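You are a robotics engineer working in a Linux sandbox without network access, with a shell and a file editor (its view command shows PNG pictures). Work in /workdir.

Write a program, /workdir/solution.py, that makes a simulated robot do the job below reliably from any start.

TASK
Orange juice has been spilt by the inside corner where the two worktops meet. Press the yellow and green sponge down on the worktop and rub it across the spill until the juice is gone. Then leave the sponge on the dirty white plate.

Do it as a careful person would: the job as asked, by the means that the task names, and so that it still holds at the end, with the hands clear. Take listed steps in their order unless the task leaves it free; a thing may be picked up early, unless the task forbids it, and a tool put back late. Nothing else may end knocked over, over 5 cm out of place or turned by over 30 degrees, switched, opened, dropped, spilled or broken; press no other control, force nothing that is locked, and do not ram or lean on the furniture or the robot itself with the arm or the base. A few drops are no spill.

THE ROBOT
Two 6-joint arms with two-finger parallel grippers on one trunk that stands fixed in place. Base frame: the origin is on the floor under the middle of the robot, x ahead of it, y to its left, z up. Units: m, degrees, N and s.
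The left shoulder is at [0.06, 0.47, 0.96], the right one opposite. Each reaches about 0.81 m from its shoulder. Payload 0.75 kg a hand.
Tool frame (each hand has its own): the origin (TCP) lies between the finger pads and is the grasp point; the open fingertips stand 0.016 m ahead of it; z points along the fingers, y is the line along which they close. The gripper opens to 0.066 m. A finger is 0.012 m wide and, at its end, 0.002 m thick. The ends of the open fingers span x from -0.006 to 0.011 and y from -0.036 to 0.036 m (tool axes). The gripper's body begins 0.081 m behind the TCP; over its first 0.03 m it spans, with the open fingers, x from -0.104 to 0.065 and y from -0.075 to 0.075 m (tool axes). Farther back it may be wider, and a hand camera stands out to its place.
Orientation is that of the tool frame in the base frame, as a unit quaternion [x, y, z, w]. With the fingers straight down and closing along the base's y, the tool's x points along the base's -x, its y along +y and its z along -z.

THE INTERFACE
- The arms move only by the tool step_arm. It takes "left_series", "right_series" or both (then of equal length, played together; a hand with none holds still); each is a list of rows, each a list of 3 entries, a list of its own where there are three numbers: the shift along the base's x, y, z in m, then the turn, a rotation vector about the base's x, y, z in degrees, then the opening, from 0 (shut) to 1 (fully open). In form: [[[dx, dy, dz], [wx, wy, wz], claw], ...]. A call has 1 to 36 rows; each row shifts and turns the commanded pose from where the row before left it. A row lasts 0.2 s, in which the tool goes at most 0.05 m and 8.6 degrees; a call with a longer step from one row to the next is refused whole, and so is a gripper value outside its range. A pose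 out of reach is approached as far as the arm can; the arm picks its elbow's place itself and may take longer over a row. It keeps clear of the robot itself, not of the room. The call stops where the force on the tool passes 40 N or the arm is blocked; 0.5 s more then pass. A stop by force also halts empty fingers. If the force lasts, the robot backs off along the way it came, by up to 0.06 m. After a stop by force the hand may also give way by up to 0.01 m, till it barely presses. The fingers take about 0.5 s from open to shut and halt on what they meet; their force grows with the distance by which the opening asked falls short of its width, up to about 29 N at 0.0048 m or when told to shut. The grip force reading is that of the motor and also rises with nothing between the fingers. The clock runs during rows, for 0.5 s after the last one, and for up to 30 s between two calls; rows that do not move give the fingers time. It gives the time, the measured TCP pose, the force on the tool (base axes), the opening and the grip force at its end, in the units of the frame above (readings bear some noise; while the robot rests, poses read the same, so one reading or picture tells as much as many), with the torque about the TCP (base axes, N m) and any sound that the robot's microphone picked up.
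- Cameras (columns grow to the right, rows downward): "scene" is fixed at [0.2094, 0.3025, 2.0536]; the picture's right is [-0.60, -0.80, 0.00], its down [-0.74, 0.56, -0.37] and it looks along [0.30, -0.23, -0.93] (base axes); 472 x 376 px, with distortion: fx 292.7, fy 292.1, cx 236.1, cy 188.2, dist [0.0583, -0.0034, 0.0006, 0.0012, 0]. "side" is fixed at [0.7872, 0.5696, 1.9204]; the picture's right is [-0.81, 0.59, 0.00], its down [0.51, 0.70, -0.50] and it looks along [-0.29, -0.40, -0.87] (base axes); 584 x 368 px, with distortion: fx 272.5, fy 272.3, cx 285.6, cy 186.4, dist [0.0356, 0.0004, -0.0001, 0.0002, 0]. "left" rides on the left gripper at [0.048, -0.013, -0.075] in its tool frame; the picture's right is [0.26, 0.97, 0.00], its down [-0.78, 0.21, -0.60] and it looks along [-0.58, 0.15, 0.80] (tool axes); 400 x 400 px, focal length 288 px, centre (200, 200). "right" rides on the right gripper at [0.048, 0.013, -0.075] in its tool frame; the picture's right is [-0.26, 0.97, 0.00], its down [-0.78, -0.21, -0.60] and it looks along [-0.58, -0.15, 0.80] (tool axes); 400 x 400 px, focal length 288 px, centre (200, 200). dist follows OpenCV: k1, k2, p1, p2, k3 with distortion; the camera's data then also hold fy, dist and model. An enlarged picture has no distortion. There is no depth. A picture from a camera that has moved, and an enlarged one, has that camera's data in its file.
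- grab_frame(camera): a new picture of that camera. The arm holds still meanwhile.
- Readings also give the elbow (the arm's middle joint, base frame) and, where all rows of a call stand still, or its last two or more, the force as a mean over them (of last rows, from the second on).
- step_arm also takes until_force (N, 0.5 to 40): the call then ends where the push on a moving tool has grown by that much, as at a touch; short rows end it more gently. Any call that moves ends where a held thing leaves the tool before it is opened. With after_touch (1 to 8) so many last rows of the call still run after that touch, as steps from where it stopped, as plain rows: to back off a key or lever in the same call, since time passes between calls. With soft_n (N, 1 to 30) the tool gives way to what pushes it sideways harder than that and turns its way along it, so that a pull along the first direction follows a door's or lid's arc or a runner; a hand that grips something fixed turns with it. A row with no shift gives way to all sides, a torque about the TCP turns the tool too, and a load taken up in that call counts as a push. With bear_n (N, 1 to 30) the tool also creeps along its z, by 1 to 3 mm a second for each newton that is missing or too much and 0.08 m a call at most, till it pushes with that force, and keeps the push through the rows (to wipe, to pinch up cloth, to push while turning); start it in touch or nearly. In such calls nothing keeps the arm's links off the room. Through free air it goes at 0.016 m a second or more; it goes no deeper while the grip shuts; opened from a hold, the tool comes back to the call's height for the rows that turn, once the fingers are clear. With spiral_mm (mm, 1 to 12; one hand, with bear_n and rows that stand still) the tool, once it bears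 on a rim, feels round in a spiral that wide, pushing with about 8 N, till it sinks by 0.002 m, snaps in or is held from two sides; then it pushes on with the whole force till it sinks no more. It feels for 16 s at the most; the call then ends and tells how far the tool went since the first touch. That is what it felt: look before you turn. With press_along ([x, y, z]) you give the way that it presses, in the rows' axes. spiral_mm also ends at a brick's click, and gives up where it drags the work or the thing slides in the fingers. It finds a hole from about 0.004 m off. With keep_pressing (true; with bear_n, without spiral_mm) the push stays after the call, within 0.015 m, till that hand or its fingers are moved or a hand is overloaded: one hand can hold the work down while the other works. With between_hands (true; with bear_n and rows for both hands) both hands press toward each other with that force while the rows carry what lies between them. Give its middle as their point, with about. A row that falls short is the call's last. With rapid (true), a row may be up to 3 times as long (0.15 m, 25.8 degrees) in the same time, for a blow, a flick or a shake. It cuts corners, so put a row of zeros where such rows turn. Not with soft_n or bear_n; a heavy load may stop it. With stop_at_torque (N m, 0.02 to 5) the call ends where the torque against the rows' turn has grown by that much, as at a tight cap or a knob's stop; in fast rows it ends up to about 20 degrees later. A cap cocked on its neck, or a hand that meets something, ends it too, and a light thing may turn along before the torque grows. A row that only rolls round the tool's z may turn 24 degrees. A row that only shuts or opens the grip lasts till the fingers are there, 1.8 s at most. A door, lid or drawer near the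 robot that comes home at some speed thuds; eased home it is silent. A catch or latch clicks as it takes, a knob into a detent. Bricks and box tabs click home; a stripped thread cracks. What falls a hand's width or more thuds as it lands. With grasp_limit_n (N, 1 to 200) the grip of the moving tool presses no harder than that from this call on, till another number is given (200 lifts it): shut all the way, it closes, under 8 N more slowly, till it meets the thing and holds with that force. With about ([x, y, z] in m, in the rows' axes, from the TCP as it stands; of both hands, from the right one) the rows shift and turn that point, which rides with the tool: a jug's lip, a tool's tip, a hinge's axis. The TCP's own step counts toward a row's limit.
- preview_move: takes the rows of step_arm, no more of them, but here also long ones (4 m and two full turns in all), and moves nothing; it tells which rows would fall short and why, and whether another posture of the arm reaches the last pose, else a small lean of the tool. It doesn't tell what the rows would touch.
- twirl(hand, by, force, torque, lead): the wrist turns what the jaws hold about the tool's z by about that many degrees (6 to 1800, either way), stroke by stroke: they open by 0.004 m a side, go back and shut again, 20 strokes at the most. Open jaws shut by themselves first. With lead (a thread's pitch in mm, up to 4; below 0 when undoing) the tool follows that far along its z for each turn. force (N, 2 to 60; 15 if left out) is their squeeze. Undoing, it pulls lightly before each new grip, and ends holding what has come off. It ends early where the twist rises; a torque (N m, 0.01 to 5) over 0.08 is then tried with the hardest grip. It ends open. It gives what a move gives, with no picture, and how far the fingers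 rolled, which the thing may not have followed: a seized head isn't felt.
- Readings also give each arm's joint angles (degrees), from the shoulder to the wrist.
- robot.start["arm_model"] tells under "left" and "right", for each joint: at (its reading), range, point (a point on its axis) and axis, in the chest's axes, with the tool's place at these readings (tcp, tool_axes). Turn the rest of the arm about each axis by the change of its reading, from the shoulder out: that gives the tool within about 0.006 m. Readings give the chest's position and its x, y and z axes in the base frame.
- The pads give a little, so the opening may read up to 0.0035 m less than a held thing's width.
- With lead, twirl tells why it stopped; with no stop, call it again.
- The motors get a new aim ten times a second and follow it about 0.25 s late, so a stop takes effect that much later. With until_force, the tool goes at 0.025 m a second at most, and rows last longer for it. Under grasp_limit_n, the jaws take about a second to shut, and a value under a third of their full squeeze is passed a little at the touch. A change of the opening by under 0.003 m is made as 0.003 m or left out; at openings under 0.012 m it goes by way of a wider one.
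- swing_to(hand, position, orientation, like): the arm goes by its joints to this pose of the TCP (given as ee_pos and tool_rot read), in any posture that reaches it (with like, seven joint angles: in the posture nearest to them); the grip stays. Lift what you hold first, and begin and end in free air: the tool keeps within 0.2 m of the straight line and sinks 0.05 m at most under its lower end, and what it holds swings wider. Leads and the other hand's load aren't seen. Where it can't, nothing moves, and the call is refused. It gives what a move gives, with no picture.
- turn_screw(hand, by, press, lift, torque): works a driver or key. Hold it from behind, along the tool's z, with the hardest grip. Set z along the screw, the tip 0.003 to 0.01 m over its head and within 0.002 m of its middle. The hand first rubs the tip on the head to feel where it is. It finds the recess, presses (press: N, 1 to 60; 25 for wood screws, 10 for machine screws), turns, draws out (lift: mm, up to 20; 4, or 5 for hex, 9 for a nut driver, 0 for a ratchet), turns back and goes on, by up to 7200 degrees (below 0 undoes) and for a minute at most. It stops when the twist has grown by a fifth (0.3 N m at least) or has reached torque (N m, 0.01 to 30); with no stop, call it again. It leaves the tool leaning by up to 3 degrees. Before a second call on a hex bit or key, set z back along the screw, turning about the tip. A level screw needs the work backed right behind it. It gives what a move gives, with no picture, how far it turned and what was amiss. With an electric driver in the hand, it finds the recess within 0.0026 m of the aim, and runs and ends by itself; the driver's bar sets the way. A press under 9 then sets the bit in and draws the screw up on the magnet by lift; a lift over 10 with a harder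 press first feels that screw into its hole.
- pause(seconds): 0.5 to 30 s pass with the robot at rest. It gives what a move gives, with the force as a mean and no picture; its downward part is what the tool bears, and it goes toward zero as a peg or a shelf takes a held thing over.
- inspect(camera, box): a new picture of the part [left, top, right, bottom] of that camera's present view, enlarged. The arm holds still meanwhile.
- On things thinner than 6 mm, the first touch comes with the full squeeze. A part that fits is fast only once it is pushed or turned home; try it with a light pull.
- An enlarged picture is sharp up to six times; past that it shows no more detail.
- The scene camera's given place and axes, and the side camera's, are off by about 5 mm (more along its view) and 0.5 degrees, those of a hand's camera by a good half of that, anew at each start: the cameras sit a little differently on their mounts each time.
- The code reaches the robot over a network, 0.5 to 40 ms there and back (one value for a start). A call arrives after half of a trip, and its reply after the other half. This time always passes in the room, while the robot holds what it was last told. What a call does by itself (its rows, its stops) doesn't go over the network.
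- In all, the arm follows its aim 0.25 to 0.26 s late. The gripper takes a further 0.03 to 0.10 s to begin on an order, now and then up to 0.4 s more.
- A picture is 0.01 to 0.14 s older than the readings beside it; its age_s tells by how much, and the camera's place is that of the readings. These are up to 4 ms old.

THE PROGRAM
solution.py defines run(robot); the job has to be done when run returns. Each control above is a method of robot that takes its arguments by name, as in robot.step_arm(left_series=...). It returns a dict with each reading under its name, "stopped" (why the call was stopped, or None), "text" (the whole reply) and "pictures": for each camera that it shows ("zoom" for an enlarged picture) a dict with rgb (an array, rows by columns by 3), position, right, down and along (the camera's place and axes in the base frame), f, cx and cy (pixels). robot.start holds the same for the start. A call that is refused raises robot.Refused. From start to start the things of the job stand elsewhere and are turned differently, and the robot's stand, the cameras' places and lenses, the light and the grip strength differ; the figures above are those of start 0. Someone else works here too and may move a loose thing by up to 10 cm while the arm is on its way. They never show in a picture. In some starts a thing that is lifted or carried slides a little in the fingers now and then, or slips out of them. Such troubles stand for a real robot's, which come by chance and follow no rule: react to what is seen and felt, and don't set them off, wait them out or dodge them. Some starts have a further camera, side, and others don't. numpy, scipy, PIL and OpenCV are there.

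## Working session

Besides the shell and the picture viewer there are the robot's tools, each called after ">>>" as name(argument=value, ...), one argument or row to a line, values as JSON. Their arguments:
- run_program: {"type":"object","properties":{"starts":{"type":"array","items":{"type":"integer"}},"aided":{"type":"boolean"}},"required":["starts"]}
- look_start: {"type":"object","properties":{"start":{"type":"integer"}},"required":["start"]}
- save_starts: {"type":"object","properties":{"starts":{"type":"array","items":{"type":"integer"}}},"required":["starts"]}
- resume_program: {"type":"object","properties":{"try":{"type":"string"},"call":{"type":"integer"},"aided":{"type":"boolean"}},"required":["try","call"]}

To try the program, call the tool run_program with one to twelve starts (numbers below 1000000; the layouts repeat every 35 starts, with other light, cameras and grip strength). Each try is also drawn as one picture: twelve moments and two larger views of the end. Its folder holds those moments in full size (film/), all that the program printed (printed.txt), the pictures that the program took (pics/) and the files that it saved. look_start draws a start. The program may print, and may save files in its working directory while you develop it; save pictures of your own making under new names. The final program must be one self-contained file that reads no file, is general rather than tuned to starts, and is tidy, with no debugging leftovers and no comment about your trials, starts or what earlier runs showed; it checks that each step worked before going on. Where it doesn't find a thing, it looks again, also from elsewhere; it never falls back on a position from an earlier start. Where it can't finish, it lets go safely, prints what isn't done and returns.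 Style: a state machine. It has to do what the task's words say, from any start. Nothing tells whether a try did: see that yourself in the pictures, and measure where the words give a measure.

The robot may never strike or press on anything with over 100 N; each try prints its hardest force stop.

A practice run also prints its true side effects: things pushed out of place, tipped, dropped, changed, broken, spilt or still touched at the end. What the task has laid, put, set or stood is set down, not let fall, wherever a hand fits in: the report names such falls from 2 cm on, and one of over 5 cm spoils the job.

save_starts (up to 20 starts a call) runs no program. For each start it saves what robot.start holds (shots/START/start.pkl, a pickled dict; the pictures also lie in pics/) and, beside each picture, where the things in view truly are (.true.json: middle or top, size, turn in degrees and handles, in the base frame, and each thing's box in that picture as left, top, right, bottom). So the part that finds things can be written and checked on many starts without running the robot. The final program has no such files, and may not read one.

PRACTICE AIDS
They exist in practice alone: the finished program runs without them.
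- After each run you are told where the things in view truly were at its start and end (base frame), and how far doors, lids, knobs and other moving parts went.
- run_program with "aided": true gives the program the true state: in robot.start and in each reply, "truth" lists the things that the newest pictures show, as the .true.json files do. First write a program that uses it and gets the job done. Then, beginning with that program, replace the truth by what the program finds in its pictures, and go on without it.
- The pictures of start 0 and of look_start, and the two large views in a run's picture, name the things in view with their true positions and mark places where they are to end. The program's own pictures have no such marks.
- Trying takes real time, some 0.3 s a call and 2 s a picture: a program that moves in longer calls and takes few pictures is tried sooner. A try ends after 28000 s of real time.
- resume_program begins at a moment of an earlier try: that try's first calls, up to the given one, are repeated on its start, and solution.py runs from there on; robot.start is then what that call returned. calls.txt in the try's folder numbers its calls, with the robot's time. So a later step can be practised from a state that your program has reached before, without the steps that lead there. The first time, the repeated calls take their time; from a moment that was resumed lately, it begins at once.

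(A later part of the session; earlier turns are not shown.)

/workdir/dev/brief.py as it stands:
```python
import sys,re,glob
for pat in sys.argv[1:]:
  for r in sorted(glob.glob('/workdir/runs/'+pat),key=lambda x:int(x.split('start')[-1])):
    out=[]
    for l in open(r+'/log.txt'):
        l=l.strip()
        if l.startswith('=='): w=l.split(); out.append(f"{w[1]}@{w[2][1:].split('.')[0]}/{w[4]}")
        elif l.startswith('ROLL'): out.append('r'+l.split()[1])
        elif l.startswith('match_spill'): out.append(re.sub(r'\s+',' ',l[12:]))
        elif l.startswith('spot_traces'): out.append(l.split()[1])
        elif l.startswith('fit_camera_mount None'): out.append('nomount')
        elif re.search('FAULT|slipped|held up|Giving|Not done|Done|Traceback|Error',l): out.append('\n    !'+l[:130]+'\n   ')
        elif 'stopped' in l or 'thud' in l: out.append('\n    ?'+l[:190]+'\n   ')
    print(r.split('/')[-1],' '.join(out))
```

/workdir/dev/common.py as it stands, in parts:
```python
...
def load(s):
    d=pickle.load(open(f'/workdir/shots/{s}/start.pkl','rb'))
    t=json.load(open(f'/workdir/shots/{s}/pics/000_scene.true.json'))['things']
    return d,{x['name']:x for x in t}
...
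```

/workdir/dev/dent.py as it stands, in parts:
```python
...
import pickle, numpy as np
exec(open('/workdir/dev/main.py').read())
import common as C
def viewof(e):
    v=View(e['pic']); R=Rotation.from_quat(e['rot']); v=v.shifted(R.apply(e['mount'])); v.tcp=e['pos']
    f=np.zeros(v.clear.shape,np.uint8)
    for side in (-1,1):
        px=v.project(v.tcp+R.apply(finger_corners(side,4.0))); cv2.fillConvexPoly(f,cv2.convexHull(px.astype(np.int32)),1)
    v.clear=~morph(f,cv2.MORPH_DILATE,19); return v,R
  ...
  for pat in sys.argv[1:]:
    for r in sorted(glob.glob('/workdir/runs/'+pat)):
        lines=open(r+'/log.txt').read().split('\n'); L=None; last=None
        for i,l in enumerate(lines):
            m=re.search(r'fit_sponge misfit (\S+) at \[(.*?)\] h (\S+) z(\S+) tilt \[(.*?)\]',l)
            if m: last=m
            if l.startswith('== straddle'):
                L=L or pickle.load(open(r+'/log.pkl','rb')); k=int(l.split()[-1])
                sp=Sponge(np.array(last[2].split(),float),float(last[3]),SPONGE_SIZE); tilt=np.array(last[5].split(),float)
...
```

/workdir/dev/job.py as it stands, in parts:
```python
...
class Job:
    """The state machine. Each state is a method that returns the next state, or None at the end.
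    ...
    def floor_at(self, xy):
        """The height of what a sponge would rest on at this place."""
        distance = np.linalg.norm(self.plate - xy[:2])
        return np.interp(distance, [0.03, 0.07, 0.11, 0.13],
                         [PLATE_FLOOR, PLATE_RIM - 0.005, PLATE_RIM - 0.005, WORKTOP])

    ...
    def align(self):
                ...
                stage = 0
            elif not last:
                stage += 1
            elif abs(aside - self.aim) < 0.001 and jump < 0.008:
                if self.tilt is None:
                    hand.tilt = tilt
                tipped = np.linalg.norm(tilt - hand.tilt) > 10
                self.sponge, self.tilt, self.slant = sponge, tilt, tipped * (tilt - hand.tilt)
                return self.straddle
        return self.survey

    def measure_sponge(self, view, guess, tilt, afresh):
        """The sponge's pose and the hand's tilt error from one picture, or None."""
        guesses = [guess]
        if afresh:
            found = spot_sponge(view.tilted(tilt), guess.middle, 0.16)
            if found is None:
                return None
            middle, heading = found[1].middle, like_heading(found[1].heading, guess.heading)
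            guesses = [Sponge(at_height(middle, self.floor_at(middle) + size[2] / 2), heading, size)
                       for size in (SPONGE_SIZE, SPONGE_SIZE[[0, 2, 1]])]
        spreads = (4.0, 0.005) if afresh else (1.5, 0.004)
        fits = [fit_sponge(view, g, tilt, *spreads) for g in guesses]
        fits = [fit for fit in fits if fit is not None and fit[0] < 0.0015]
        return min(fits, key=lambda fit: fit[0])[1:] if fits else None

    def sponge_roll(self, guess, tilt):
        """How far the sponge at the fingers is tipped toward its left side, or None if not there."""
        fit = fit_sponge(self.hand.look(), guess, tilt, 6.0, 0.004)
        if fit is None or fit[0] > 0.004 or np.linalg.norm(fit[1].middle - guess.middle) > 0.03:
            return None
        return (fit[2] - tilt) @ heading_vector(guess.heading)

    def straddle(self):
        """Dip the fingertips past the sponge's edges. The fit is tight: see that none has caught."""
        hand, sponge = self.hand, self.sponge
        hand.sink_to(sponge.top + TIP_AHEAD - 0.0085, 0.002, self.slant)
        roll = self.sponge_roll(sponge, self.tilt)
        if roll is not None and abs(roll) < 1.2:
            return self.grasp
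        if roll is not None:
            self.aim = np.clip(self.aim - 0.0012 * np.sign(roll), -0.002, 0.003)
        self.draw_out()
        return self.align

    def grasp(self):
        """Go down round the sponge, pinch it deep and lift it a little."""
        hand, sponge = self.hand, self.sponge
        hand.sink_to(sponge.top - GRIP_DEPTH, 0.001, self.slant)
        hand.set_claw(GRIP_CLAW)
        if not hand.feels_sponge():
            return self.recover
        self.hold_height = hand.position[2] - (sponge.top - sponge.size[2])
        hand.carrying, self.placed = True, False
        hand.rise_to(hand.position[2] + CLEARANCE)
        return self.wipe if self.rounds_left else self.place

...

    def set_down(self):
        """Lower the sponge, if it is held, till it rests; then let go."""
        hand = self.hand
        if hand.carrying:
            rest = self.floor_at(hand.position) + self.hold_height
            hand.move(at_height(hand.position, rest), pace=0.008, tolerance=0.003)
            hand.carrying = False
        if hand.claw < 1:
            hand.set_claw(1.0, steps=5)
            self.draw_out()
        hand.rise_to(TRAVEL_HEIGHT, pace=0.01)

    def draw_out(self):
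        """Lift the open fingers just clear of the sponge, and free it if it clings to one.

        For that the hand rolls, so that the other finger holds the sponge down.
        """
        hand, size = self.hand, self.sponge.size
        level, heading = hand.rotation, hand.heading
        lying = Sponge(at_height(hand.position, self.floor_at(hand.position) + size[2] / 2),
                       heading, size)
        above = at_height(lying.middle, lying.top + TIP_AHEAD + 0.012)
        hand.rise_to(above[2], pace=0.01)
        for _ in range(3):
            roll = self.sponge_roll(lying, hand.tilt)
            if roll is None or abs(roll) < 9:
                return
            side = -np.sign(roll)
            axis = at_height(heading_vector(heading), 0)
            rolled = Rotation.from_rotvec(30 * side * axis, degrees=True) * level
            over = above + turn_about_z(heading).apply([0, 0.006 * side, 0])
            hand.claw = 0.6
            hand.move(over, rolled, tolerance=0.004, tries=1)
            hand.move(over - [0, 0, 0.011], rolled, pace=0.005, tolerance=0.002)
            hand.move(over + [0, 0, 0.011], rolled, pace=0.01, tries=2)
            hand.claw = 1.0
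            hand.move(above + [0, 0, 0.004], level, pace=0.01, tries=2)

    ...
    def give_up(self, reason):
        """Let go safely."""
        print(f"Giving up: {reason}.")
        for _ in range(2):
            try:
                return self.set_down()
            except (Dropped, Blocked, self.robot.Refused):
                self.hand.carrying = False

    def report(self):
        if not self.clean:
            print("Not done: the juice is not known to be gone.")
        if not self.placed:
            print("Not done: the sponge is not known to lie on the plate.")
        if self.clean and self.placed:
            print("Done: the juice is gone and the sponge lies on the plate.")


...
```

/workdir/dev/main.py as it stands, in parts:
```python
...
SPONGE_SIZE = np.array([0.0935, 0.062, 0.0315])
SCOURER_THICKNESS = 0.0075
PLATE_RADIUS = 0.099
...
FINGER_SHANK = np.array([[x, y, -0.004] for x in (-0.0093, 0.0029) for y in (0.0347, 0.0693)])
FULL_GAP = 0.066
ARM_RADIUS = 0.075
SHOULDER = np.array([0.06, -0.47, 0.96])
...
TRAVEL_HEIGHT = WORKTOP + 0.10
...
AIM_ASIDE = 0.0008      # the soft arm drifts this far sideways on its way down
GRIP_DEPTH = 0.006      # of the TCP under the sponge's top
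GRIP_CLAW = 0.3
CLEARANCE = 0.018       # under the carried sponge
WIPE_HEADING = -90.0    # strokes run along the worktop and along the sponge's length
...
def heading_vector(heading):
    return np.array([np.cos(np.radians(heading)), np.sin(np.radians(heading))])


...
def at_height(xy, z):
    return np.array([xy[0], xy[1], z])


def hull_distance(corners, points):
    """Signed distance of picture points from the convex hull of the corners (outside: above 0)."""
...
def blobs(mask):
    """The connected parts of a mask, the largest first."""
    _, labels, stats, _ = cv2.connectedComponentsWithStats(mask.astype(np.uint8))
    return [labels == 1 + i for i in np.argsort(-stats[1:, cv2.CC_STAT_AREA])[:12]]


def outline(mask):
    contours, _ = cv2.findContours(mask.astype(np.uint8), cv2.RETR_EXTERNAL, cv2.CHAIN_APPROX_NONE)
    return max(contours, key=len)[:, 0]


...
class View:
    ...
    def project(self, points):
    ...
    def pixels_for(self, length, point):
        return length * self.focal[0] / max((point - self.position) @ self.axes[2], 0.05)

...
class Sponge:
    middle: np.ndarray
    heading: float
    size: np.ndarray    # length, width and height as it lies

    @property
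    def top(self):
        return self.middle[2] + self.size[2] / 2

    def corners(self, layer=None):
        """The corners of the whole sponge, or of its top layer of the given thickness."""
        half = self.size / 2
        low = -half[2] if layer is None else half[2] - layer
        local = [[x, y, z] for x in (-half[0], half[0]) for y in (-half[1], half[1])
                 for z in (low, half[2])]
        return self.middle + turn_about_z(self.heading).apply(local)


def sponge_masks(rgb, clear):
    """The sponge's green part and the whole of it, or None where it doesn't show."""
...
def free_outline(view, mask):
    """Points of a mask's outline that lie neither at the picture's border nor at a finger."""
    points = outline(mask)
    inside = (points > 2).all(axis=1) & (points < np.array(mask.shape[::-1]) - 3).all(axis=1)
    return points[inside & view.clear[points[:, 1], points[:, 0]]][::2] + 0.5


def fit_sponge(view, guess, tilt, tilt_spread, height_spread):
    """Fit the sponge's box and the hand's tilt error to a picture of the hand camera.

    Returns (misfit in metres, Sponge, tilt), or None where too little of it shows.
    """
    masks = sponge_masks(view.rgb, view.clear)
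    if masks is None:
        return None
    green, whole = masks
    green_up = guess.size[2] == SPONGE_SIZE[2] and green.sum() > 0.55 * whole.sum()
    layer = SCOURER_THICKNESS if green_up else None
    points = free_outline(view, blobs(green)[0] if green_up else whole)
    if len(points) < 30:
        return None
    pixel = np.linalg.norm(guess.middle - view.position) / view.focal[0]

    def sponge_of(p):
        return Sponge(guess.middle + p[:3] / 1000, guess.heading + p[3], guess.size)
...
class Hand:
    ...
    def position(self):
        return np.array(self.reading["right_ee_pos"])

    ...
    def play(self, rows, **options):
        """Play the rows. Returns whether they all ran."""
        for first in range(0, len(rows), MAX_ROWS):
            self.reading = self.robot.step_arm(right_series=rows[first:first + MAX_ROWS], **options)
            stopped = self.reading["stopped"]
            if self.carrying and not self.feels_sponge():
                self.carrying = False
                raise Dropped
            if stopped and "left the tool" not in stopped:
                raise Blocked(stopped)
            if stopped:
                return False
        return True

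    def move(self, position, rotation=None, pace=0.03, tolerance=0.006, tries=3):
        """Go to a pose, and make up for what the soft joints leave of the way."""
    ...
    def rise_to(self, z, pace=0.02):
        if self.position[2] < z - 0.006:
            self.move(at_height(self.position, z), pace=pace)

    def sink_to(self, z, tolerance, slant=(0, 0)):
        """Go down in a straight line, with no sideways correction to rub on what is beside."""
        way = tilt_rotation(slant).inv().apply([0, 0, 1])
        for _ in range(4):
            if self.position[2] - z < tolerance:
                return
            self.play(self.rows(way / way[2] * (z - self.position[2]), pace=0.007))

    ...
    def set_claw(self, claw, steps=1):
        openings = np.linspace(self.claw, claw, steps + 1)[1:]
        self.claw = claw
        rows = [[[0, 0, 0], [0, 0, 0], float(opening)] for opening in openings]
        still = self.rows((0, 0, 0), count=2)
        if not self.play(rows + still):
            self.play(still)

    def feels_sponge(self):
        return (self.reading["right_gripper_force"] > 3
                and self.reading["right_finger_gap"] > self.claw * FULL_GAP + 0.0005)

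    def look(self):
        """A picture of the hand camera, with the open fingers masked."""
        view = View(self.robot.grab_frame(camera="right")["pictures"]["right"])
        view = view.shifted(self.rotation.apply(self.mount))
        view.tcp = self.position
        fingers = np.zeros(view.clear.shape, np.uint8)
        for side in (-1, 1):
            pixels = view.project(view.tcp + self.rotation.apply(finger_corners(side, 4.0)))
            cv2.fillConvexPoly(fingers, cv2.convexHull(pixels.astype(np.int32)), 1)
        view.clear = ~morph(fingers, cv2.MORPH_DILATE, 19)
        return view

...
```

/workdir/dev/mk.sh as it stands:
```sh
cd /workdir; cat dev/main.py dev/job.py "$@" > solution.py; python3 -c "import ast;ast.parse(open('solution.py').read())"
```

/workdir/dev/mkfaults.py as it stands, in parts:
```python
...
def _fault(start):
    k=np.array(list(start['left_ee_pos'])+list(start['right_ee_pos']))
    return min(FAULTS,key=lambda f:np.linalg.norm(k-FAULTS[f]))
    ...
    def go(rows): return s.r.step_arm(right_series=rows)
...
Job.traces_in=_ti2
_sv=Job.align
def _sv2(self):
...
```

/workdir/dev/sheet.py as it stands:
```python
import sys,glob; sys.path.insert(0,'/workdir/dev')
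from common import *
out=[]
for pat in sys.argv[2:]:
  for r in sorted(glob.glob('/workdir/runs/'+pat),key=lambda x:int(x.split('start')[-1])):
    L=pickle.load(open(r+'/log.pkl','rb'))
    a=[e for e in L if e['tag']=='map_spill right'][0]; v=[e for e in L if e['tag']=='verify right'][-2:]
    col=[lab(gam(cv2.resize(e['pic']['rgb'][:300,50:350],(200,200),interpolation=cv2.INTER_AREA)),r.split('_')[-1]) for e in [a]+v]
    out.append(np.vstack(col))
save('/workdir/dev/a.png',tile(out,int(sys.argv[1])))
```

View /workdir/dev/b.png

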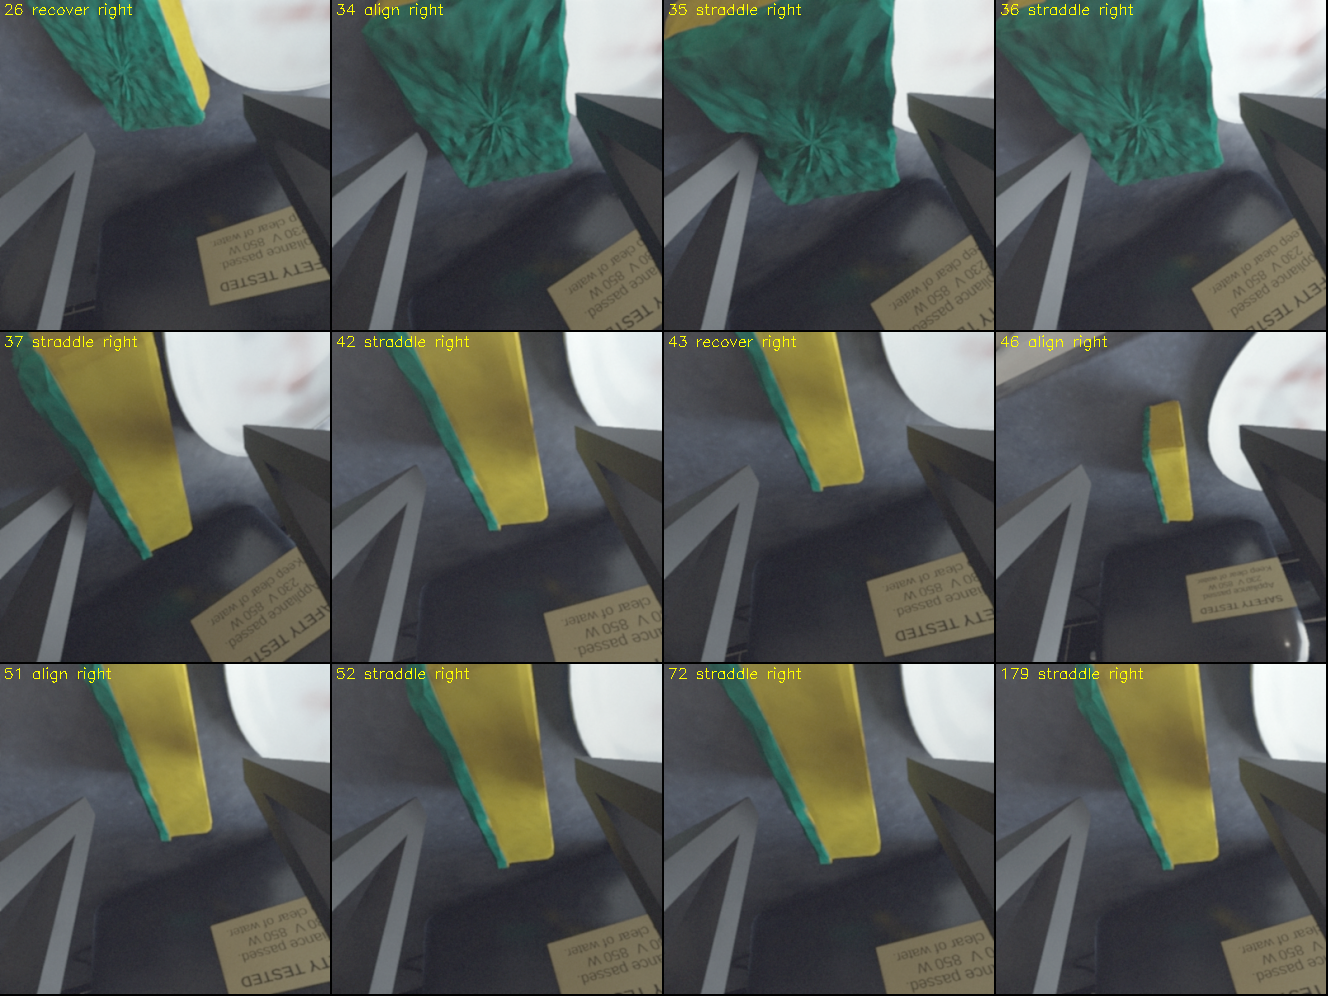

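View /workdir/dev/a.png

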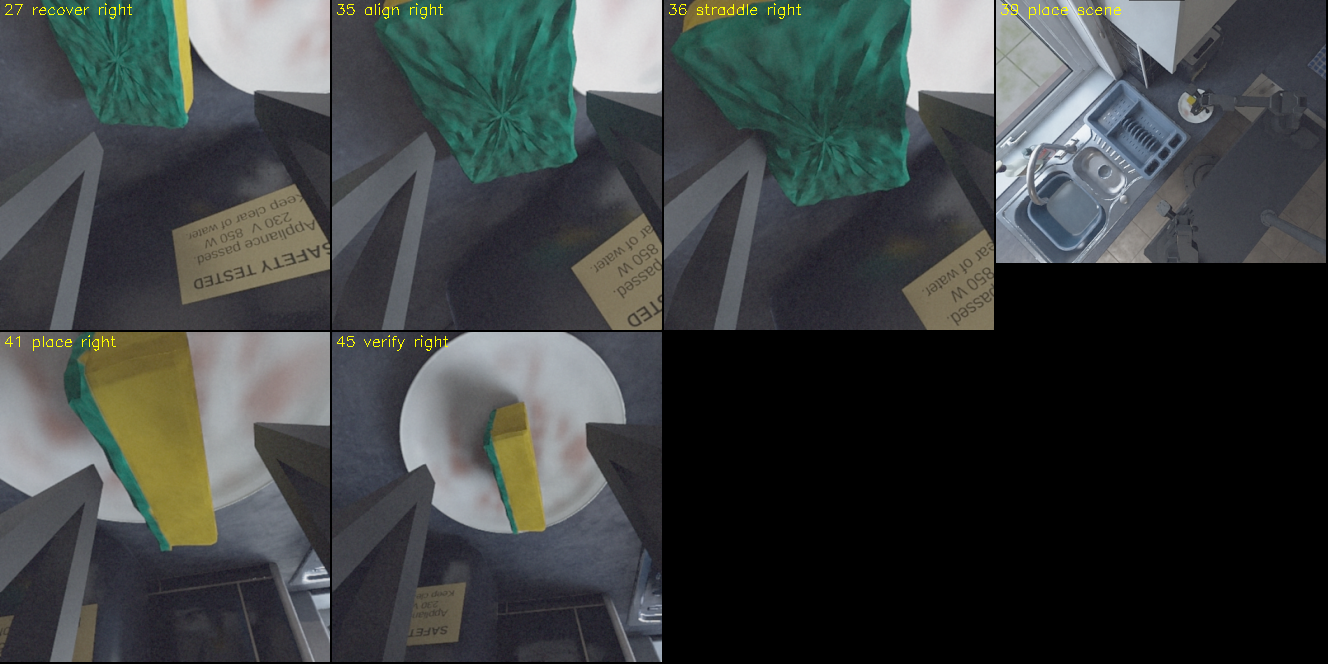

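```bash
cd /workdir; grep -h -A1 "FAULT dropped" runs/01[67]*/log.txt | grep -o "gap.*gf [0-9.]*" | sort | uniq -c; for r in runs/01[4567]*; do awk '/== grasp/{f=1} f&&/c0.30/{l=$0} /== wipe|== place|== recover/{if(f){print l};f=0}' $r/log.txt | grep -o "gap.*gf [0-9.]*"; done | sort -k4 -n | awk '{printf "%s/%s ",$2,$4}'; echo; grep -h "c0.30" runs/015*/log.txt | grep -o "gap.*gf [0-9.]*" | awk '{if(!a||$2<a)a=$2; if(!b||$4<b)b=$4} END{print "min",a,b}'
cat > dev/dent4.py <<'E'
import sys; sys.path.insert(0,'/workdir/dev')
from dent import *
rows=[]
for pat in sys.argv[1:]:
    for r in sorted(glob.glob('/workdir/runs/'+pat)):
        lines=open(r+'/log.txt').read().split('\n'); L=None; last=None
        for i,l in enumerate(lines):
            m=re.search(r'fit_sponge misfit (\S+) at \[(.*?)\] h (\S+) z(\S+) tilt \[(.*?)\]',l)
            if m: last=m
            if l.startswith('== straddle') and last[4]=='0.0315':
                L=L or pickle.load(open(r+'/log.pkl','rb')); k=int(l.split()[-1])
                sp=Sponge(np.array(last[2].split(),float),float(last[3]),SPONGE_SIZE); tilt=np.array(last[5].split(),float)
                v,R=viewof(L[k]); f=fit_sponge(v,sp,tilt,6.0,0.004)
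                g=blobs(sponge_masks(v.rgb,v.clear)[0])[0]; pts=free_outline(v,g)
                d=-hull_distance(outline(g)+0.5,pts)
                res=[]
                for s in (1,-1):
                    tip=v.tcp+R.apply([0,s*0.033,0.016]); near=np.linalg.norm(pts-v.project(tip),axis=1)<45
                    res.append(d[near].max()/v.pixels_for(0.001,tip))
                rows.append((res,(f[2]-tilt)@heading_vector(sp.heading),r.split('/')[-1].replace('_start','_')+':%d'%k))
for res,roll,n in sorted(rows,key=lambda x:-max(x[0]))[:22]: print('%.1f %.1f roll %.1f'%(*res,roll),n)
print(np.percentile([x[0] for x in rows],[10,50,75],axis=0), len(rows))
print([(n,np.round(res,1).tolist(),round(roll,1)) for res,roll,n in rows if abs(roll)>0.85])
E
python3 dev/dent4.py '017_*' '016_*' '015_*' '014_*'
```

```text
      1 gap 0.0193 gf 0.1
      1 gap 0.0194 gf 0.2
      1 gap 0.0195 gf 0.1
      1 gap 0.0196 gf 0.1
      1 gap 0.0198 gf 0.0
      1 gap 0.0198 gf 0.1
      2 gap 0.0199 gf 0.0
      2 gap 0.0199 gf 0.1
      1 gap 0.02 gf 0.1
      1 gap 0.0201 gf 0.1
      1 gap 0.0202 gf 0.2
      1 gap 0.0203 gf 0.0
      1 gap 0.0228 gf 12.7
0.0199/0.0 0.0196/6.3 0.0189/6.8 0.0189/6.9 0.0189/7.1 0.0189/7.1 0.0211/7.8 0.0158/8.9 0.0213/9.2 0.0238/13.3 0.0241/13.5 0.0229/14.0 0.0228/14.2 0.0229/14.3 0.0233/14.3 0.0234/14.4 0.0241/14.4 0.0228/14.5 0.0232/14.6 0.0234/14.6 0.0228/14.7 0.0232/14.7 0.0235/14.7 0.0232/14.8 0.0229/14.9 0.0231/14.9 0.0225/15.0 0.0228/15.0 0.0229/15.0 0.023/15.0 0.0222/15.1 0.0227/15.1 0.0229/15.1 0.0233/15.1 0.0226/15.2 0.0226/15.2 0.0228/15.2 0.0229/15.2 0.023/15.2 0.023/15.2 0.0231/15.2 0.0235/15.2 0.0231/15.3 0.0215/15.5 0.0224/15.5 0.0227/15.5 0.0229/15.5 0.0229/15.5 0.0227/15.6 0.0224/15.7 0.0224/15.7 0.0226/15.7 0.023/15.7 0.022/15.8 0.0222/15.9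 0.0223/16.1 0.0223/16.2 0.0224/16.2 0.0216/16.3 0.022/16.6 0.022/16.7 0.0219/16.8 
min 0.0217 13.3
2.3 11.1 roll -1.0 017_33:36
7.0 2.3 roll 3.1 016_22:73
5.3 1.8 roll 2.8 016_7:22
5.1 1.3 roll 0.2 014_6:11
4.9 1.6 roll 0.3 016_7:11
4.8 1.7 roll 0.5 016_15:9
4.8 1.6 roll 0.5 016_28:13
4.7 1.5 roll 0.6 014_5:11
4.7 2.0 roll 1.9 017_3:36
4.7 1.6 roll 0.5 016_32:11
4.5 1.3 roll 0.3 015_24:11
4.4 1.4 roll 0.5 017_5:11
2.4 4.4 roll -0.8 016_33:71
4.3 1.1 roll 1.0 016_1:21
4.3 1.1 roll -0.7 014_4:11
4.3 1.6 roll 0.4 015_21:11
4.3 1.7 roll 0.2 016_26:19
4.2 1.5 roll 0.3 015_16:11
4.2 1.6 roll -0.1 015_18:11
4.2 1.3 roll 0.2 014_0:11
4.0 1.5 roll -0.1 017_4:11
4.0 1.3 roll 0.4 014_10:13
[[1.26438587 1.03392031]
 [2.51698722 1.52025071]
 [4.06523567 1.6599484 ]] 72
[('017_3:36', [4.7, 2.0], np.float64(1.9)), ('017_33:36', [2.3, 11.1], np.float64(-1.0)), ('017_34:35', [3.1, 3.5], np.float64(-1.7)), ('017_5:35', [2.0, 1.9], np.float64(-0.9)), ('016_1:21', [4.3, 1.1], np.float64(1.0)), ('016_1:27', [2.6, 0.7], np.float64(1.3)), ('016_22:73', [7.0, 2.3], np.float64(3.1)), ('016_28:23', [2.6, 1.8], np.float64(-1.9)), ('016_28:30', [2.5, 1.1], np.float64(-0.9)), ('016_33:65', [1.7, 1.7], np.float64(1.4)), ('016_7:22', [5.3, 1.8], np.float64(2.8)), ('015_19:11', [2.3, 3.9], np.float64(-2.1))]
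```

```bash
cd /workdir; python3 - <<'E'
p='dev/main.py'; s=open(p).read()
def rep(a,b):
    global s
    assert a in s, a
    s=s.replace(a,b)
rep("SCOURER_THICKNESS =","ON_ITS_SIDE = SPONGE_SIZE[[0, 2, 1]]\nSCOURER_THICKNESS =")
rep("FULL_GAP = 0.066\n","")
rep("GRIP_DEPTH = 0.006      # of the TCP under the sponge's top\nGRIP_CLAW = 0.3\n",
    "GRIP_HEIGHT = 0.0255    # of the TCP over the sponge's underside\nGRIP_CLAW = 0.3\nFIRM_GRIP = 11.0        # N: what the sponge's whole width gives at that opening\nLEAST_GRIP = 3.0\n")
rep('''    def feels_sponge(self):
        return (self.reading["right_gripper_force"] > 3
                and self.reading["right_finger_gap"] > self.claw * FULL_GAP + 0.0005)

''','')
rep('''    @property
    def heading(self):
        across''','''    @property
    def grip(self):
        return self.reading["right_gripper_force"]

    @property
    def heading(self):
        across''')
rep("if self.carrying and not self.feels_sponge():","if self.carrying and self.grip < LEAST_GRIP:")
rep('''    def corners(self, layer=None):''','''    @property
    def lies_flat(self):
        return self.size[2] < self.size[1]

    def corners(self, layer=None):''')
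rep("green_up = guess.size[2] == SPONGE_SIZE[2] and","green_up = guess.lies_flat and")
open(p,'w').write(s)

p='dev/job.py'; s=open(p).read()
rep("for size in (SPONGE_SIZE, SPONGE_SIZE[[0, 2, 1]])]","for size in (SPONGE_SIZE, ON_ITS_SIDE)]")
rep("                return self.straddle\n","                return self.straddle if sponge.lies_flat else self.grasp\n")
rep("        self.draw_out()\n        return self.align","        self.draw_out(sponge, self.tilt)\n        return self.align")
old=s[s.index("        hand.sink_to(sponge.top - GRIP_DEPTH"):s.index("        hand.carrying, self.placed")]
rep(old,'''        underside = sponge.top - sponge.size[2]
        hand.sink_to(underside + GRIP_HEIGHT, 0.001, self.slant)
        hand.set_claw(GRIP_CLAW)
        if hand.grip < LEAST_GRIP:
            return self.recover
        if hand.grip < FIRM_GRIP:
            sponge.size = ON_ITS_SIDE
            hand.set_claw(GRIP_CLAW / 1.5)
        self.hold_height = hand.position[2] - underside
''')
old=s[s.index("    def set_down(self):"):s.index("        above = at_height(lying.middle")]
rep(old,'''    def set_down(self):
        """Lower the sponge, if it is held, till it rests; then let go."""
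        hand, size = self.hand, self.sponge.size
        floor, held = self.floor_at(hand.position), hand.carrying
        if held:
            hand.move(at_height(hand.position, floor + self.hold_height), pace=0.008,
                      tolerance=0.003)
            hand.carrying = False
        if hand.claw < 1:
            hand.set_claw(1.0, steps=5)
        if held:
            middle = at_height(hand.position, floor + size[2] / 2)
            self.draw_out(Sponge(middle, hand.heading, size), hand.tilt)
        hand.rise_to(TRAVEL_HEIGHT, pace=0.01)

    def draw_out(self, lying, tilt):
        """Lift the open fingers just clear of the sponge, and free it if it clings to one.

        For that the hand rolls, so that the other finger holds the sponge down.
        """
        hand, heading = self.hand, lying.heading
        level = hand.rotation
''')
rep("roll = self.sponge_roll(lying, hand.tilt)\n            if roll is None or abs(roll) < 9:","roll = self.sponge_roll(lying, tilt)\n            if roll is None or abs(roll) < 9 or not lying.lies_flat:")
open(p,'w').write(s)
p='dev/mkfaults.py'; s=open(p).read()
rep("_sv=Job.align",'''_st=Job.straddle
def straddle(self):
    f=_fault(self.robot.start)
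    if f[:4]=='roll' and not getattr(self,'rl',0):
        self.rl=1; h=self.hand; h.move(h.position+[0,float(f[4:]),0],tolerance=0.001); print('  FAULT shifted'); return self.grasp
    return _st(self)
Job.straddle=straddle
_sv=Job.align''')
open(p,'w').write(s)
E
grep -n "self.sponge.size\|feels_sponge" dev/*.py | grep -v "^dev/p"
```

```text
dev/job.py:262:        length, width, _ = self.sponge.size
dev/job.py:315:        hand, size = self.hand, self.sponge.size
```

```bash
cd /workdir; python3 - <<'E'
p='dev/job.py'; s=open(p).read()
old=s[s.index("    def set_down(self):"):s.index("    def draw_out(")]
s=s.replace(old,'''    def set_down(self):
        """Lower the sponge, if it is held, till it rests; then let go."""
        hand = self.hand
        if hand.carrying:
            hand.carrying = False
            floor, size = self.floor_at(hand.position), self.sponge.size
            hand.move(at_height(hand.position, floor + self.hold_height), pace=0.008,
                      tolerance=0.003)
            hand.open()
            middle = at_height(hand.position, floor + size[2] / 2)
            self.draw_out(Sponge(middle, hand.heading, size), hand.tilt)
        hand.open()
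        hand.rise_to(TRAVEL_HEIGHT, pace=0.01)

''')
old=s[s.index("        for _ in range(2):\n            try:\n                return self.set_down()"):s.index("    def report(")]
s=s.replace(old,'''        for _ in range(2):
            try:
                return self.set_down()
            except (Blocked, self.robot.Refused) as trouble:
                print(f"The arm was held up: {trouble}")

''')
open(p,'w').write(s)
p='dev/main.py'; s=open(p).read()
s=s.replace('''    def look(self):
        """A picture of the hand''','''    def open(self):
        if self.claw < 1:
            self.set_claw(1.0, steps=5)

    def look(self):
        """A picture of the hand''')
open(p,'w').write(s)
E
python3 dev/mkfaults.py 33=rim 34=rim0.77 3=rim0.85 5=rim0.9 6=roll0.005 8=roll-0.005 9=roll0.008 10=roll-0.009; sh dev/mk.sh dev/hooks.py dev/faults.py
```

```text
(no output)
```

>>> run_program(
  starts=[33,34,3,5,6,8,9,10],
  aided=true,
)

```text
start 33: the program ran to its end; ended at 203 s after 145 calls; force stops 0; side effects: none; picture: runs/018_start33/film.png
truly, at the start (base frame, m): scouring sponge middle [0.47, -0.41, 0.916]; side plate middle [0.46, -0.23, 0.91], turned 165.0 degrees; dish rack middle [0.654, 0.132, 0.943], turned -90.0 degrees; toaster middle [0.682, -0.395, 0.993], turned -90.0 degrees
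truly, at the end (base frame, m): scouring sponge middle [0.461, -0.224, 0.922]; side plate middle [0.46, -0.23, 0.91], turned 165.0 degrees; tea towel middle [0.02, -0.908, 0.902], its own corners [[-0.147, -0.794, 0.901], [-0.145, -0.799, 0.902], [-0.138, -0.798, 0.904], [-0.134, -0.798, 0.906]], 26% lying open; waste knob middle [0.449, 0.451, 0.91], turned to 70.0 degrees (shut 0.0, open 70.0)
truly, parts that move: waste knob turns from 0 (shut) to 70 (open) degrees: 70 at the start, 70 to 70 on the way, 70 at the end; toaster lever slides from 0 (shut) to 56 (open) mm: -0 at the start, -0 to -0 on the way, -0 at the end; browning dial turns from 0 (shut) to 240 (open) degrees: 60 at the start, 60 to 60 on the way, 60 at the end; right pan cupboard door turns from 0 (shut) to 88 (open) degrees: 0 at the start, 0 to 0 on the way, 0 at the end

start 34: the program ran to its end; ended at 227 s after 195 calls; force stops 0; side effects: none; picture: runs/018_start34/film.png
truly, at the start (base frame, m): scouring sponge middle [0.47, -0.41, 0.916]; side plate middle [0.451, -0.209, 0.91], turned -122.0 degrees; dish rack middle [0.654, 0.131, 0.943], turned -90.0 degrees; waste knob middle [0.449, 0.451, 0.91], turned to 70.0 degrees (shut 0.0, open 70.0)
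truly, at the end (base frame, m): scouring sponge middle [0.452, -0.194, 0.922]; side plate middle [0.452, -0.205, 0.91], turned -123.0 degrees; tea towel middle [0.02, -0.908, 0.902], its own corners [[-0.147, -0.794, 0.901], [-0.145, -0.799, 0.902], [-0.139, -0.798, 0.904], [-0.134, -0.798, 0.906]], 26% lying open; waste knob middle [0.449, 0.451, 0.91], turned to 70.0 degrees (shut 0.0, open 70.0)
truly, parts that move: waste knob turns from 0 (shut) to 70 (open) degrees: 70 at the start, 70 to 70 on the way, 70 at the end; toaster lever slides from 0 (shut) to 56 (open) mm: -0 at the start, -0 to -0 on the way, -0 at the end; browning dial turns from 0 (shut) to 240 (open) degrees: 60 at the start, 60 to 60 on the way, 60 at the end; right pan cupboard door turns from 0 (shut) to 88 (open) degrees: 0 at the start, 0 to 0 on the way, 0 at the end

start 3: the program ran to its end; ended at 192 s after 132 calls; force stops 0; side effects: none; picture: runs/018_start3/film.png
truly, at the start (base frame, m): scouring sponge middle [0.42, -0.46, 0.916]; side plate middle [0.393, -0.22, 0.91], turned 102.0 degrees; toaster middle [0.632, -0.445, 0.993], turned -90.0 degrees; toaster lever middle [0.632, -0.497, 1.011], slid to -0.0 (shut 0.0, open 0.056); dish rack middle [0.604, 0.081, 0.943], turned -90.0 degrees; waste knob middle [0.399, 0.401, 0.91], turned to 70.0 degrees (shut 0.0, open 70.0)
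truly, at the end (base frame, m): scouring sponge middle [0.402, -0.206, 0.922]; side plate middle [0.393, -0.22, 0.91], turned 102.0 degrees; waste knob middle [0.399, 0.401, 0.91], turned to 70.0 degrees (shut 0.0, open 70.0); tea towel middle [-0.03, -0.958, 0.902], its own corners [[-0.197, -0.844, 0.901], [-0.195, -0.849, 0.902], [-0.189, -0.848, 0.904], [-0.184, -0.848, 0.906]], 26% lying open
truly, parts that move: toaster lever slides from 0 (shut) to 56 (open) mm: -0 at the start, -0 to -0 on the way, -0 at the end; waste knob turns from 0 (shut) to 70 (open) degrees: 70 at the start, 70 to 70 on the way, 70 at the end; browning dial turns from 0 (shut) to 240 (open) degrees: 60 at the start, 60 to 60 on the way, 60 at the end; right pan cupboard door turns from 0 (shut) to 88 (open) degrees: 0 at the start, 0 to 0 on the way, 0 at the end

start 5: the program ran to its end; ended at 178 s after 135 calls; force stops 0; side effects: none; picture: runs/018_start5/film.png
truly, at the start (base frame, m): scouring sponge middle [0.42, -0.41, 0.916]; side plate middle [0.394, -0.257, 0.91], turned -168.0 degrees; toaster middle [0.632, -0.395, 0.993], turned -90.0 degrees; dish rack middle [0.604, 0.132, 0.943], turned -90.0 degrees; toaster lever middle [0.632, -0.446, 1.011], slid to -0.0 (shut 0.0, open 0.056); browning dial middle [0.632, -0.539, 0.945], turned to 60.0 degrees (shut 0.0, open 240.0)
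truly, at the end (base frame, m): scouring sponge middle [0.391, -0.267, 0.922]; side plate middle [0.394, -0.257, 0.91], turned -168.0 degrees; waste knob middle [0.399, 0.451, 0.91], turned to 70.0 degrees (shut 0.0, open 70.0); tea towel middle [-0.03, -0.908, 0.902], its own corners [[-0.197, -0.794, 0.901], [-0.195, -0.799, 0.902], [-0.188, -0.798, 0.904], [-0.184, -0.798, 0.906]], 26% lying open
truly, parts that move: toaster lever slides from 0 (shut) to 56 (open) mm: -0 at the start, -0 to -0 on the way, -0 at the end; browning dial turns from 0 (shut) to 240 (open) degrees: 60 at the start, 60 to 60 on the way, 60 at the end; waste knob turns from 0 (shut) to 70 (open) degrees: 70 at the start, 70 to 70 on the way, 70 at the end; right pan cupboard door turns from 0 (shut) to 88 (open) degrees: 0 at the start, 0 to 0 on the way, 0 at the end

start 6: the program ran to its end; ended at 181 s after 118 calls; force stops 0; side effects: none; picture: runs/018_start6/film.png
truly, at the start (base frame, m): scouring sponge middle [0.37, -0.41, 0.916]; side plate middle [0.328, -0.189, 0.91], turned -81.0 degrees; dish rack middle [0.554, 0.131, 0.943], turned -90.0 degrees; toaster middle [0.582, -0.395, 0.993], turned -90.0 degrees; toaster lever middle [0.582, -0.447, 1.011], slid to -0.0 (shut 0.0, open 0.056); waste knob middle [0.349, 0.451, 0.91], turned to 70.0 degrees (shut 0.0, open 70.0)
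truly, at the end (base frame, m): scouring sponge middle [0.315, -0.204, 0.938]; side plate middle [0.329, -0.181, 0.91], turned -82.0 degrees; waste knob middle [0.349, 0.451, 0.91], turned to 70.0 degrees (shut 0.0, open 70.0); dish rack middle [0.554, 0.131, 0.943], turned -90.0 degrees; tea towel middle [-0.08, -0.908, 0.902], its own corners [[-0.247, -0.794, 0.901], [-0.245, -0.799, 0.902], [-0.239, -0.798, 0.904], [-0.234, -0.798, 0.906]], 26% lying open
truly, parts that move: toaster lever slides from 0 (shut) to 56 (open) mm: -0 at the start, -0 to -0 on the way, -0 at the end; waste knob turns from 0 (shut) to 70 (open) degrees: 70 at the start, 70 to 70 on the way, 70 at the end; browning dial turns from 0 (shut) to 240 (open) degrees: 60 at the start, 60 to 60 on the way, 60 at the end; right pan cupboard door turns from 0 (shut) to 88 (open) degrees: 0 at the start, 0 to 0 on the way, 0 at the end

start 8: the program ran to its end; ended at 196 s after 106 calls; force stops 0; side effects: none; picture: runs/018_start8/film.png
truly, at the start (base frame, m): scouring sponge middle [0.42, -0.46, 0.916]; side plate middle [0.418, -0.269, 0.91], turned -10.0 degrees; dish rack middle [0.604, 0.082, 0.943], turned -90.0 degrees; toaster middle [0.632, -0.445, 0.993], turned -90.0 degrees; toaster lever middle [0.632, -0.496, 1.011], slid to -0.0 (shut 0.0, open 0.056); waste knob middle [0.399, 0.401, 0.91], turned to 70.0 degrees (shut 0.0, open 70.0)
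truly, at the end (base frame, m): scouring sponge middle [0.417, -0.266, 0.938]; side plate middle [0.418, -0.269, 0.91], turned -10.0 degrees; waste knob middle [0.399, 0.401, 0.91], turned to 70.0 degrees (shut 0.0, open 70.0); tea towel middle [-0.03, -0.958, 0.902], its own corners [[-0.197, -0.844, 0.901], [-0.195, -0.849, 0.902], [-0.188, -0.848, 0.904], [-0.184, -0.848, 0.906]], 26% lying open
truly, parts that move: toaster lever slides from 0 (shut) to 56 (open) mm: -0 at the start, -0 to -0 on the way, -0 at the end; waste knob turns from 0 (shut) to 70 (open) degrees: 70 at the start, 70 to 70 on the way, 70 at the end; browning dial turns from 0 (shut) to 240 (open) degrees: 60 at the start, 60 to 60 on the way, 60 at the end; right pan cupboard door turns from 0 (shut) to 88 (open) degrees: 0 at the start, 0 to 0 on the way, 0 at the end

start 9: the program ran to its end; ended at 197 s after 113 calls; force stops 0; side effects: none; picture: runs/018_start9/film.png
truly, at the start (base frame, m): scouring sponge middle [0.47, -0.41, 0.916]; side plate middle [0.442, -0.194, 0.91], turned 28.0 degrees; dish rack middle [0.654, 0.132, 0.943], turned -90.0 degrees; waste knob middle [0.449, 0.451, 0.91], turned to 70.0 degrees (shut 0.0, open 70.0); toaster middle [0.682, -0.395, 0.993], turned -90.0 degrees
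truly, at the end (base frame, m): scouring sponge middle [0.435, -0.215, 0.922]; side plate middle [0.442, -0.194, 0.91], turned 28.0 degrees; tea towel middle [0.02, -0.908, 0.902], its own corners [[-0.147, -0.794, 0.901], [-0.145, -0.799, 0.902], [-0.138, -0.798, 0.904], [-0.134, -0.798, 0.906]], 26% lying open; waste knob middle [0.449, 0.451, 0.91], turned to 70.0 degrees (shut 0.0, open 70.0)
truly, parts that move: waste knob turns from 0 (shut) to 70 (open) degrees: 70 at the start, 70 to 70 on the way, 70 at the end; toaster lever slides from 0 (shut) to 56 (open) mm: -0 at the start, -0 to -0 on the way, -0 at the end; browning dial turns from 0 (shut) to 240 (open) degrees: 60 at the start, 60 to 60 on the way, 60 at the end; right pan cupboard door turns from 0 (shut) to 88 (open) degrees: 0 at the start, 0 to 0 on the way, 0 at the end

start 10: the program ran to its end; ended at 229 s after 155 calls; force stops 0; side effects: none; picture: runs/018_start10/film.png
truly, at the start (base frame, m): scouring sponge middle [0.42, -0.41, 0.916]; side plate middle [0.404, -0.226, 0.91], turned 76.0 degrees; dish rack middle [0.604, 0.132, 0.943], turned -90.0 degrees; toaster middle [0.632, -0.395, 0.993], turned -90.0 degrees; toaster lever middle [0.632, -0.446, 1.011], slid to -0.0 (shut 0.0, open 0.056)
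truly, at the end (base frame, m): scouring sponge middle [0.437, -0.162, 0.922]; side plate middle [0.424, -0.165, 0.91], turned 76.0 degrees; waste knob middle [0.399, 0.451, 0.91], turned to 70.0 degrees (shut 0.0, open 70.0); tea towel middle [-0.03, -0.908, 0.902], its own corners [[-0.197, -0.794, 0.901], [-0.195, -0.799, 0.902], [-0.188, -0.798, 0.904], [-0.184, -0.798, 0.906]], 26% lying open
truly, parts that move: toaster lever slides from 0 (shut) to 56 (open) mm: -0 at the start, -0 to -0 on the way, -0 at the end; waste knob turns from 0 (shut) to 70 (open) degrees: 70 at the start, 70 to 70 on the way, 70 at the end; browning dial turns from 0 (shut) to 240 (open) degrees: 60 at the start, 60 to 60 on the way, 60 at the end; right pan cupboard door turns from 0 (shut) to 88 (open) degrees: 0 at the start, 0 to 0 on the way, 0 at the end
```

```bash
cd /workdir; python3 dev/brief.py '018_start*' | grep -v "^ *$" | cut -c1-700
```

```text
018_start3 survey@0/0 calibrate@5/4 map_spill@10/5 [-0.004 0.004] align@19/7 straddle@28/11 r0.5 grasp@30/12 wipe@35/12 check@68/14 n465 n989 wipe@73/16 check@92/18 n0 n0 wipe@97/20 check@129/22 n0 n0 place@134/24 
    !FAULT dropped
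    !The sponge slipped out of the fingers.
    recover@146/26 survey@147/26 align@151/28 straddle@161/33 r-0.2 grasp@162/34 place@168/34 r1.0 verify@180/39 n0 finish@188/43 
    !Done: the juice is gone and the sponge lies on the plate.
018_start5 survey@0/0 calibrate@6/4 map_spill@10/5 [ 0.006 -0.008] align@18/7 straddle@28/11 r0.3 grasp@30/12 wipe@34/12 check@68/14 n261 None wipe@73/16 check@83/18 n0 None wipe@87/20 check@120/22 n0 None place@124/24 
    !FAULT dropped
    !The sponge slipped out of the fingers.
    recover@135/26 survey@137/26 align@141/28 straddle@152/34 r-0.7 grasp@154/35 place@158/35 r0.5 verify@168/40 n0 finish@175/44 
    !Done: the juice is gone and the sponge lies on the plate.
018_start6 survey@0/0 calibrate@6/4 map_spill@10/5 [0.012 0. ] align@20/7 
    !FAULT shifted
    grasp@31/11 wipe@37/11 check@70/13 n625 n588 wipe@75/15 check@97/17 
    ?. t100.1 n1 d[ 0.0074 -0.0078  0.0112] c0.30 p[0.3262, -0.5564, 0.94] F[-2.7, 0.4, 0.6] gap 0.0218 gf 7.9  stopped in row 1 (right hand): the held thing left the tool; the commanded pose is 
    n102 n107 wipe@102/19 check@112/21 n0 n0 wipe@117/23 check@150/25 n0 n0 place@154/27 rNone verify@169/32 n0 finish@177/36 
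    !Done: the juice is gone and the sponge lies on the plate.
018_start8 survey@0/0 calibrate@6/4 map_spill@10/5 [0. 0.002] align@19/7 
    !FAULT shifted
    grasp@30/11 wipe@37/11 check@88/13 n557 None wipe@93/15 check@108/17 n0 None wipe@113/19 check@164/21 n0 None place@169/23 r3.1 verify@185/28 n0 finish@192/32 
    !Done: the juice is gone and the sponge lies on the plate.
018_start9 survey@0/0 calibrate@6/4 map_spill@10/5 [-0.008 -0.006] align@19/7 
    !FAULT shifted
    grasp@30/11 wipe@40/11 check@89/13 n0 n265 wipe@94/15 check@110/17 n0 n309 wipe@115/19 check@164/21 n0 n330 place@169/23 rNone verify@186/28 n0 finish@193/32 
    !Done: the juice is gone and the sponge lies on the plate.
018_start10 survey@0/0 calibrate@6/4 nomount map_spill@13/6 [-0.006 0. ] align@22/8 
    !FAULT shifted
    grasp@34/12 wipe@44/12 
    !The sponge slipped out of the fingers.
    recover@65/14 survey@71/14 align@74/16 straddle@85/21 r0.0 grasp@87/22 wipe@92/22 check@124/24 n549 n367 wipe@129/26 check@147/28 n0 n0 wipe@152/30 check@185/32 n0 n0 place@190/34 r14.5 r1.0 verify@216/40 n0 finish@224/44 
    !Done: the juice is gone and the sponge lies on the plate.
018_start33 survey@0/0 calibrate@6/4 map_spill@10/5 [-0.002 0. ] align@20/7 straddle@30/11 r0.4 grasp@32/12 wipe@38/12 check@71/14 n579 None wipe@76/16 check@94/18 n0 None wipe@99/20 check@133/22 n0 None place@138/24 
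    !FAULT dropped
    !The sponge slipped out of the fingers.
    recover@149/26 survey@151/26 align@155/28 straddle@171/35 r0.6 grasp@173/36 place@179/36 r0.4 verify@192/41 n0 finish@199/45 
    !Done: the juice is gone and the sponge lies on the plate.
018_start34 survey@0/0 calibrate@5/4 map_spill@10/5 [-0.002 0.002] align@19/7 straddle@29/12 r0.6 grasp@31/13 wipe@36/13 check@68/15 n532 None wipe@73/17 check@84/19 n0 None wipe@89/21 check@122/23 n0 None place@126/25 
    !FAULT dropped
    !The sponge slipped out of the fingers.
    recover@138/27 survey@140/27 align@143/29 straddle@160/37 r-1.7 r1.8 align@164/39 straddle@174/45 r-1.4 r1.4 align@178/47 straddle@192/55 r-1.1 grasp@194/56 place@201/56 r0.5 verify@215/61 n0 finish@222/65 
    !Done: the juice is gone and the sponge lies on the plate.
```

```bash
cd /workdir; python3 - <<'E'
import glob,re,numpy as np
n=0
for r in sorted(glob.glob('runs/01[4-8]*')):
    st='';p0=s0=None;t='0';n+=1;grasped=False
    for l in open(r+'/log.txt'):
        if l.startswith('=='): st=l.split()[1]; t=l.split()[2]; grasped|=st=='grasp'
        m=re.search(r'true sponge (\[.*?\]).*\[(\[.*\])\]',l)
        if m:
            s,p=np.array(eval(m[1])),np.array(eval(m[2]))
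            if p0 is not None and np.linalg.norm(p-p0)>0.015: print(r,'plate',st,t,p0,p)
            if s0 is not None and not grasped and np.linalg.norm(s-s0)>0.01: print(r,'SPONGE',st,t,s0,s)
            p0,s0=p,s
print(n)
E
python3 dev/sheet.py 8 '018_start*'
```

```text
runs/014_start10 plate calibrate t6.5 [ 0.404 -0.226  0.91 ] [ 0.431 -0.179  0.91 ]
runs/014_start10 plate calibrate t6.5 [ 0.431 -0.179  0.91 ] [ 0.44  -0.166  0.91 ]
runs/016_start1 plate map_spill t9.7 [ 0.335 -0.193  0.91 ] [ 0.385 -0.16   0.91 ]
runs/016_start30 plate calibrate t6.2 [ 0.392 -0.148  0.91 ] [ 0.405 -0.204  0.91 ]
runs/016_start30 plate map_spill t10.8 [ 0.405 -0.204  0.91 ] [ 0.412 -0.235  0.91 ]
runs/016_start33 plate calibrate t6.3 [ 0.46 -0.23  0.91] [ 0.469 -0.162  0.91 ]
runs/017_start33 plate calibrate t6.3 [ 0.46 -0.23  0.91] [ 0.499 -0.195  0.91 ]
runs/018_start10 plate calibrate t6.5 [ 0.404 -0.226  0.91 ] [ 0.423 -0.169  0.91 ]
48
```

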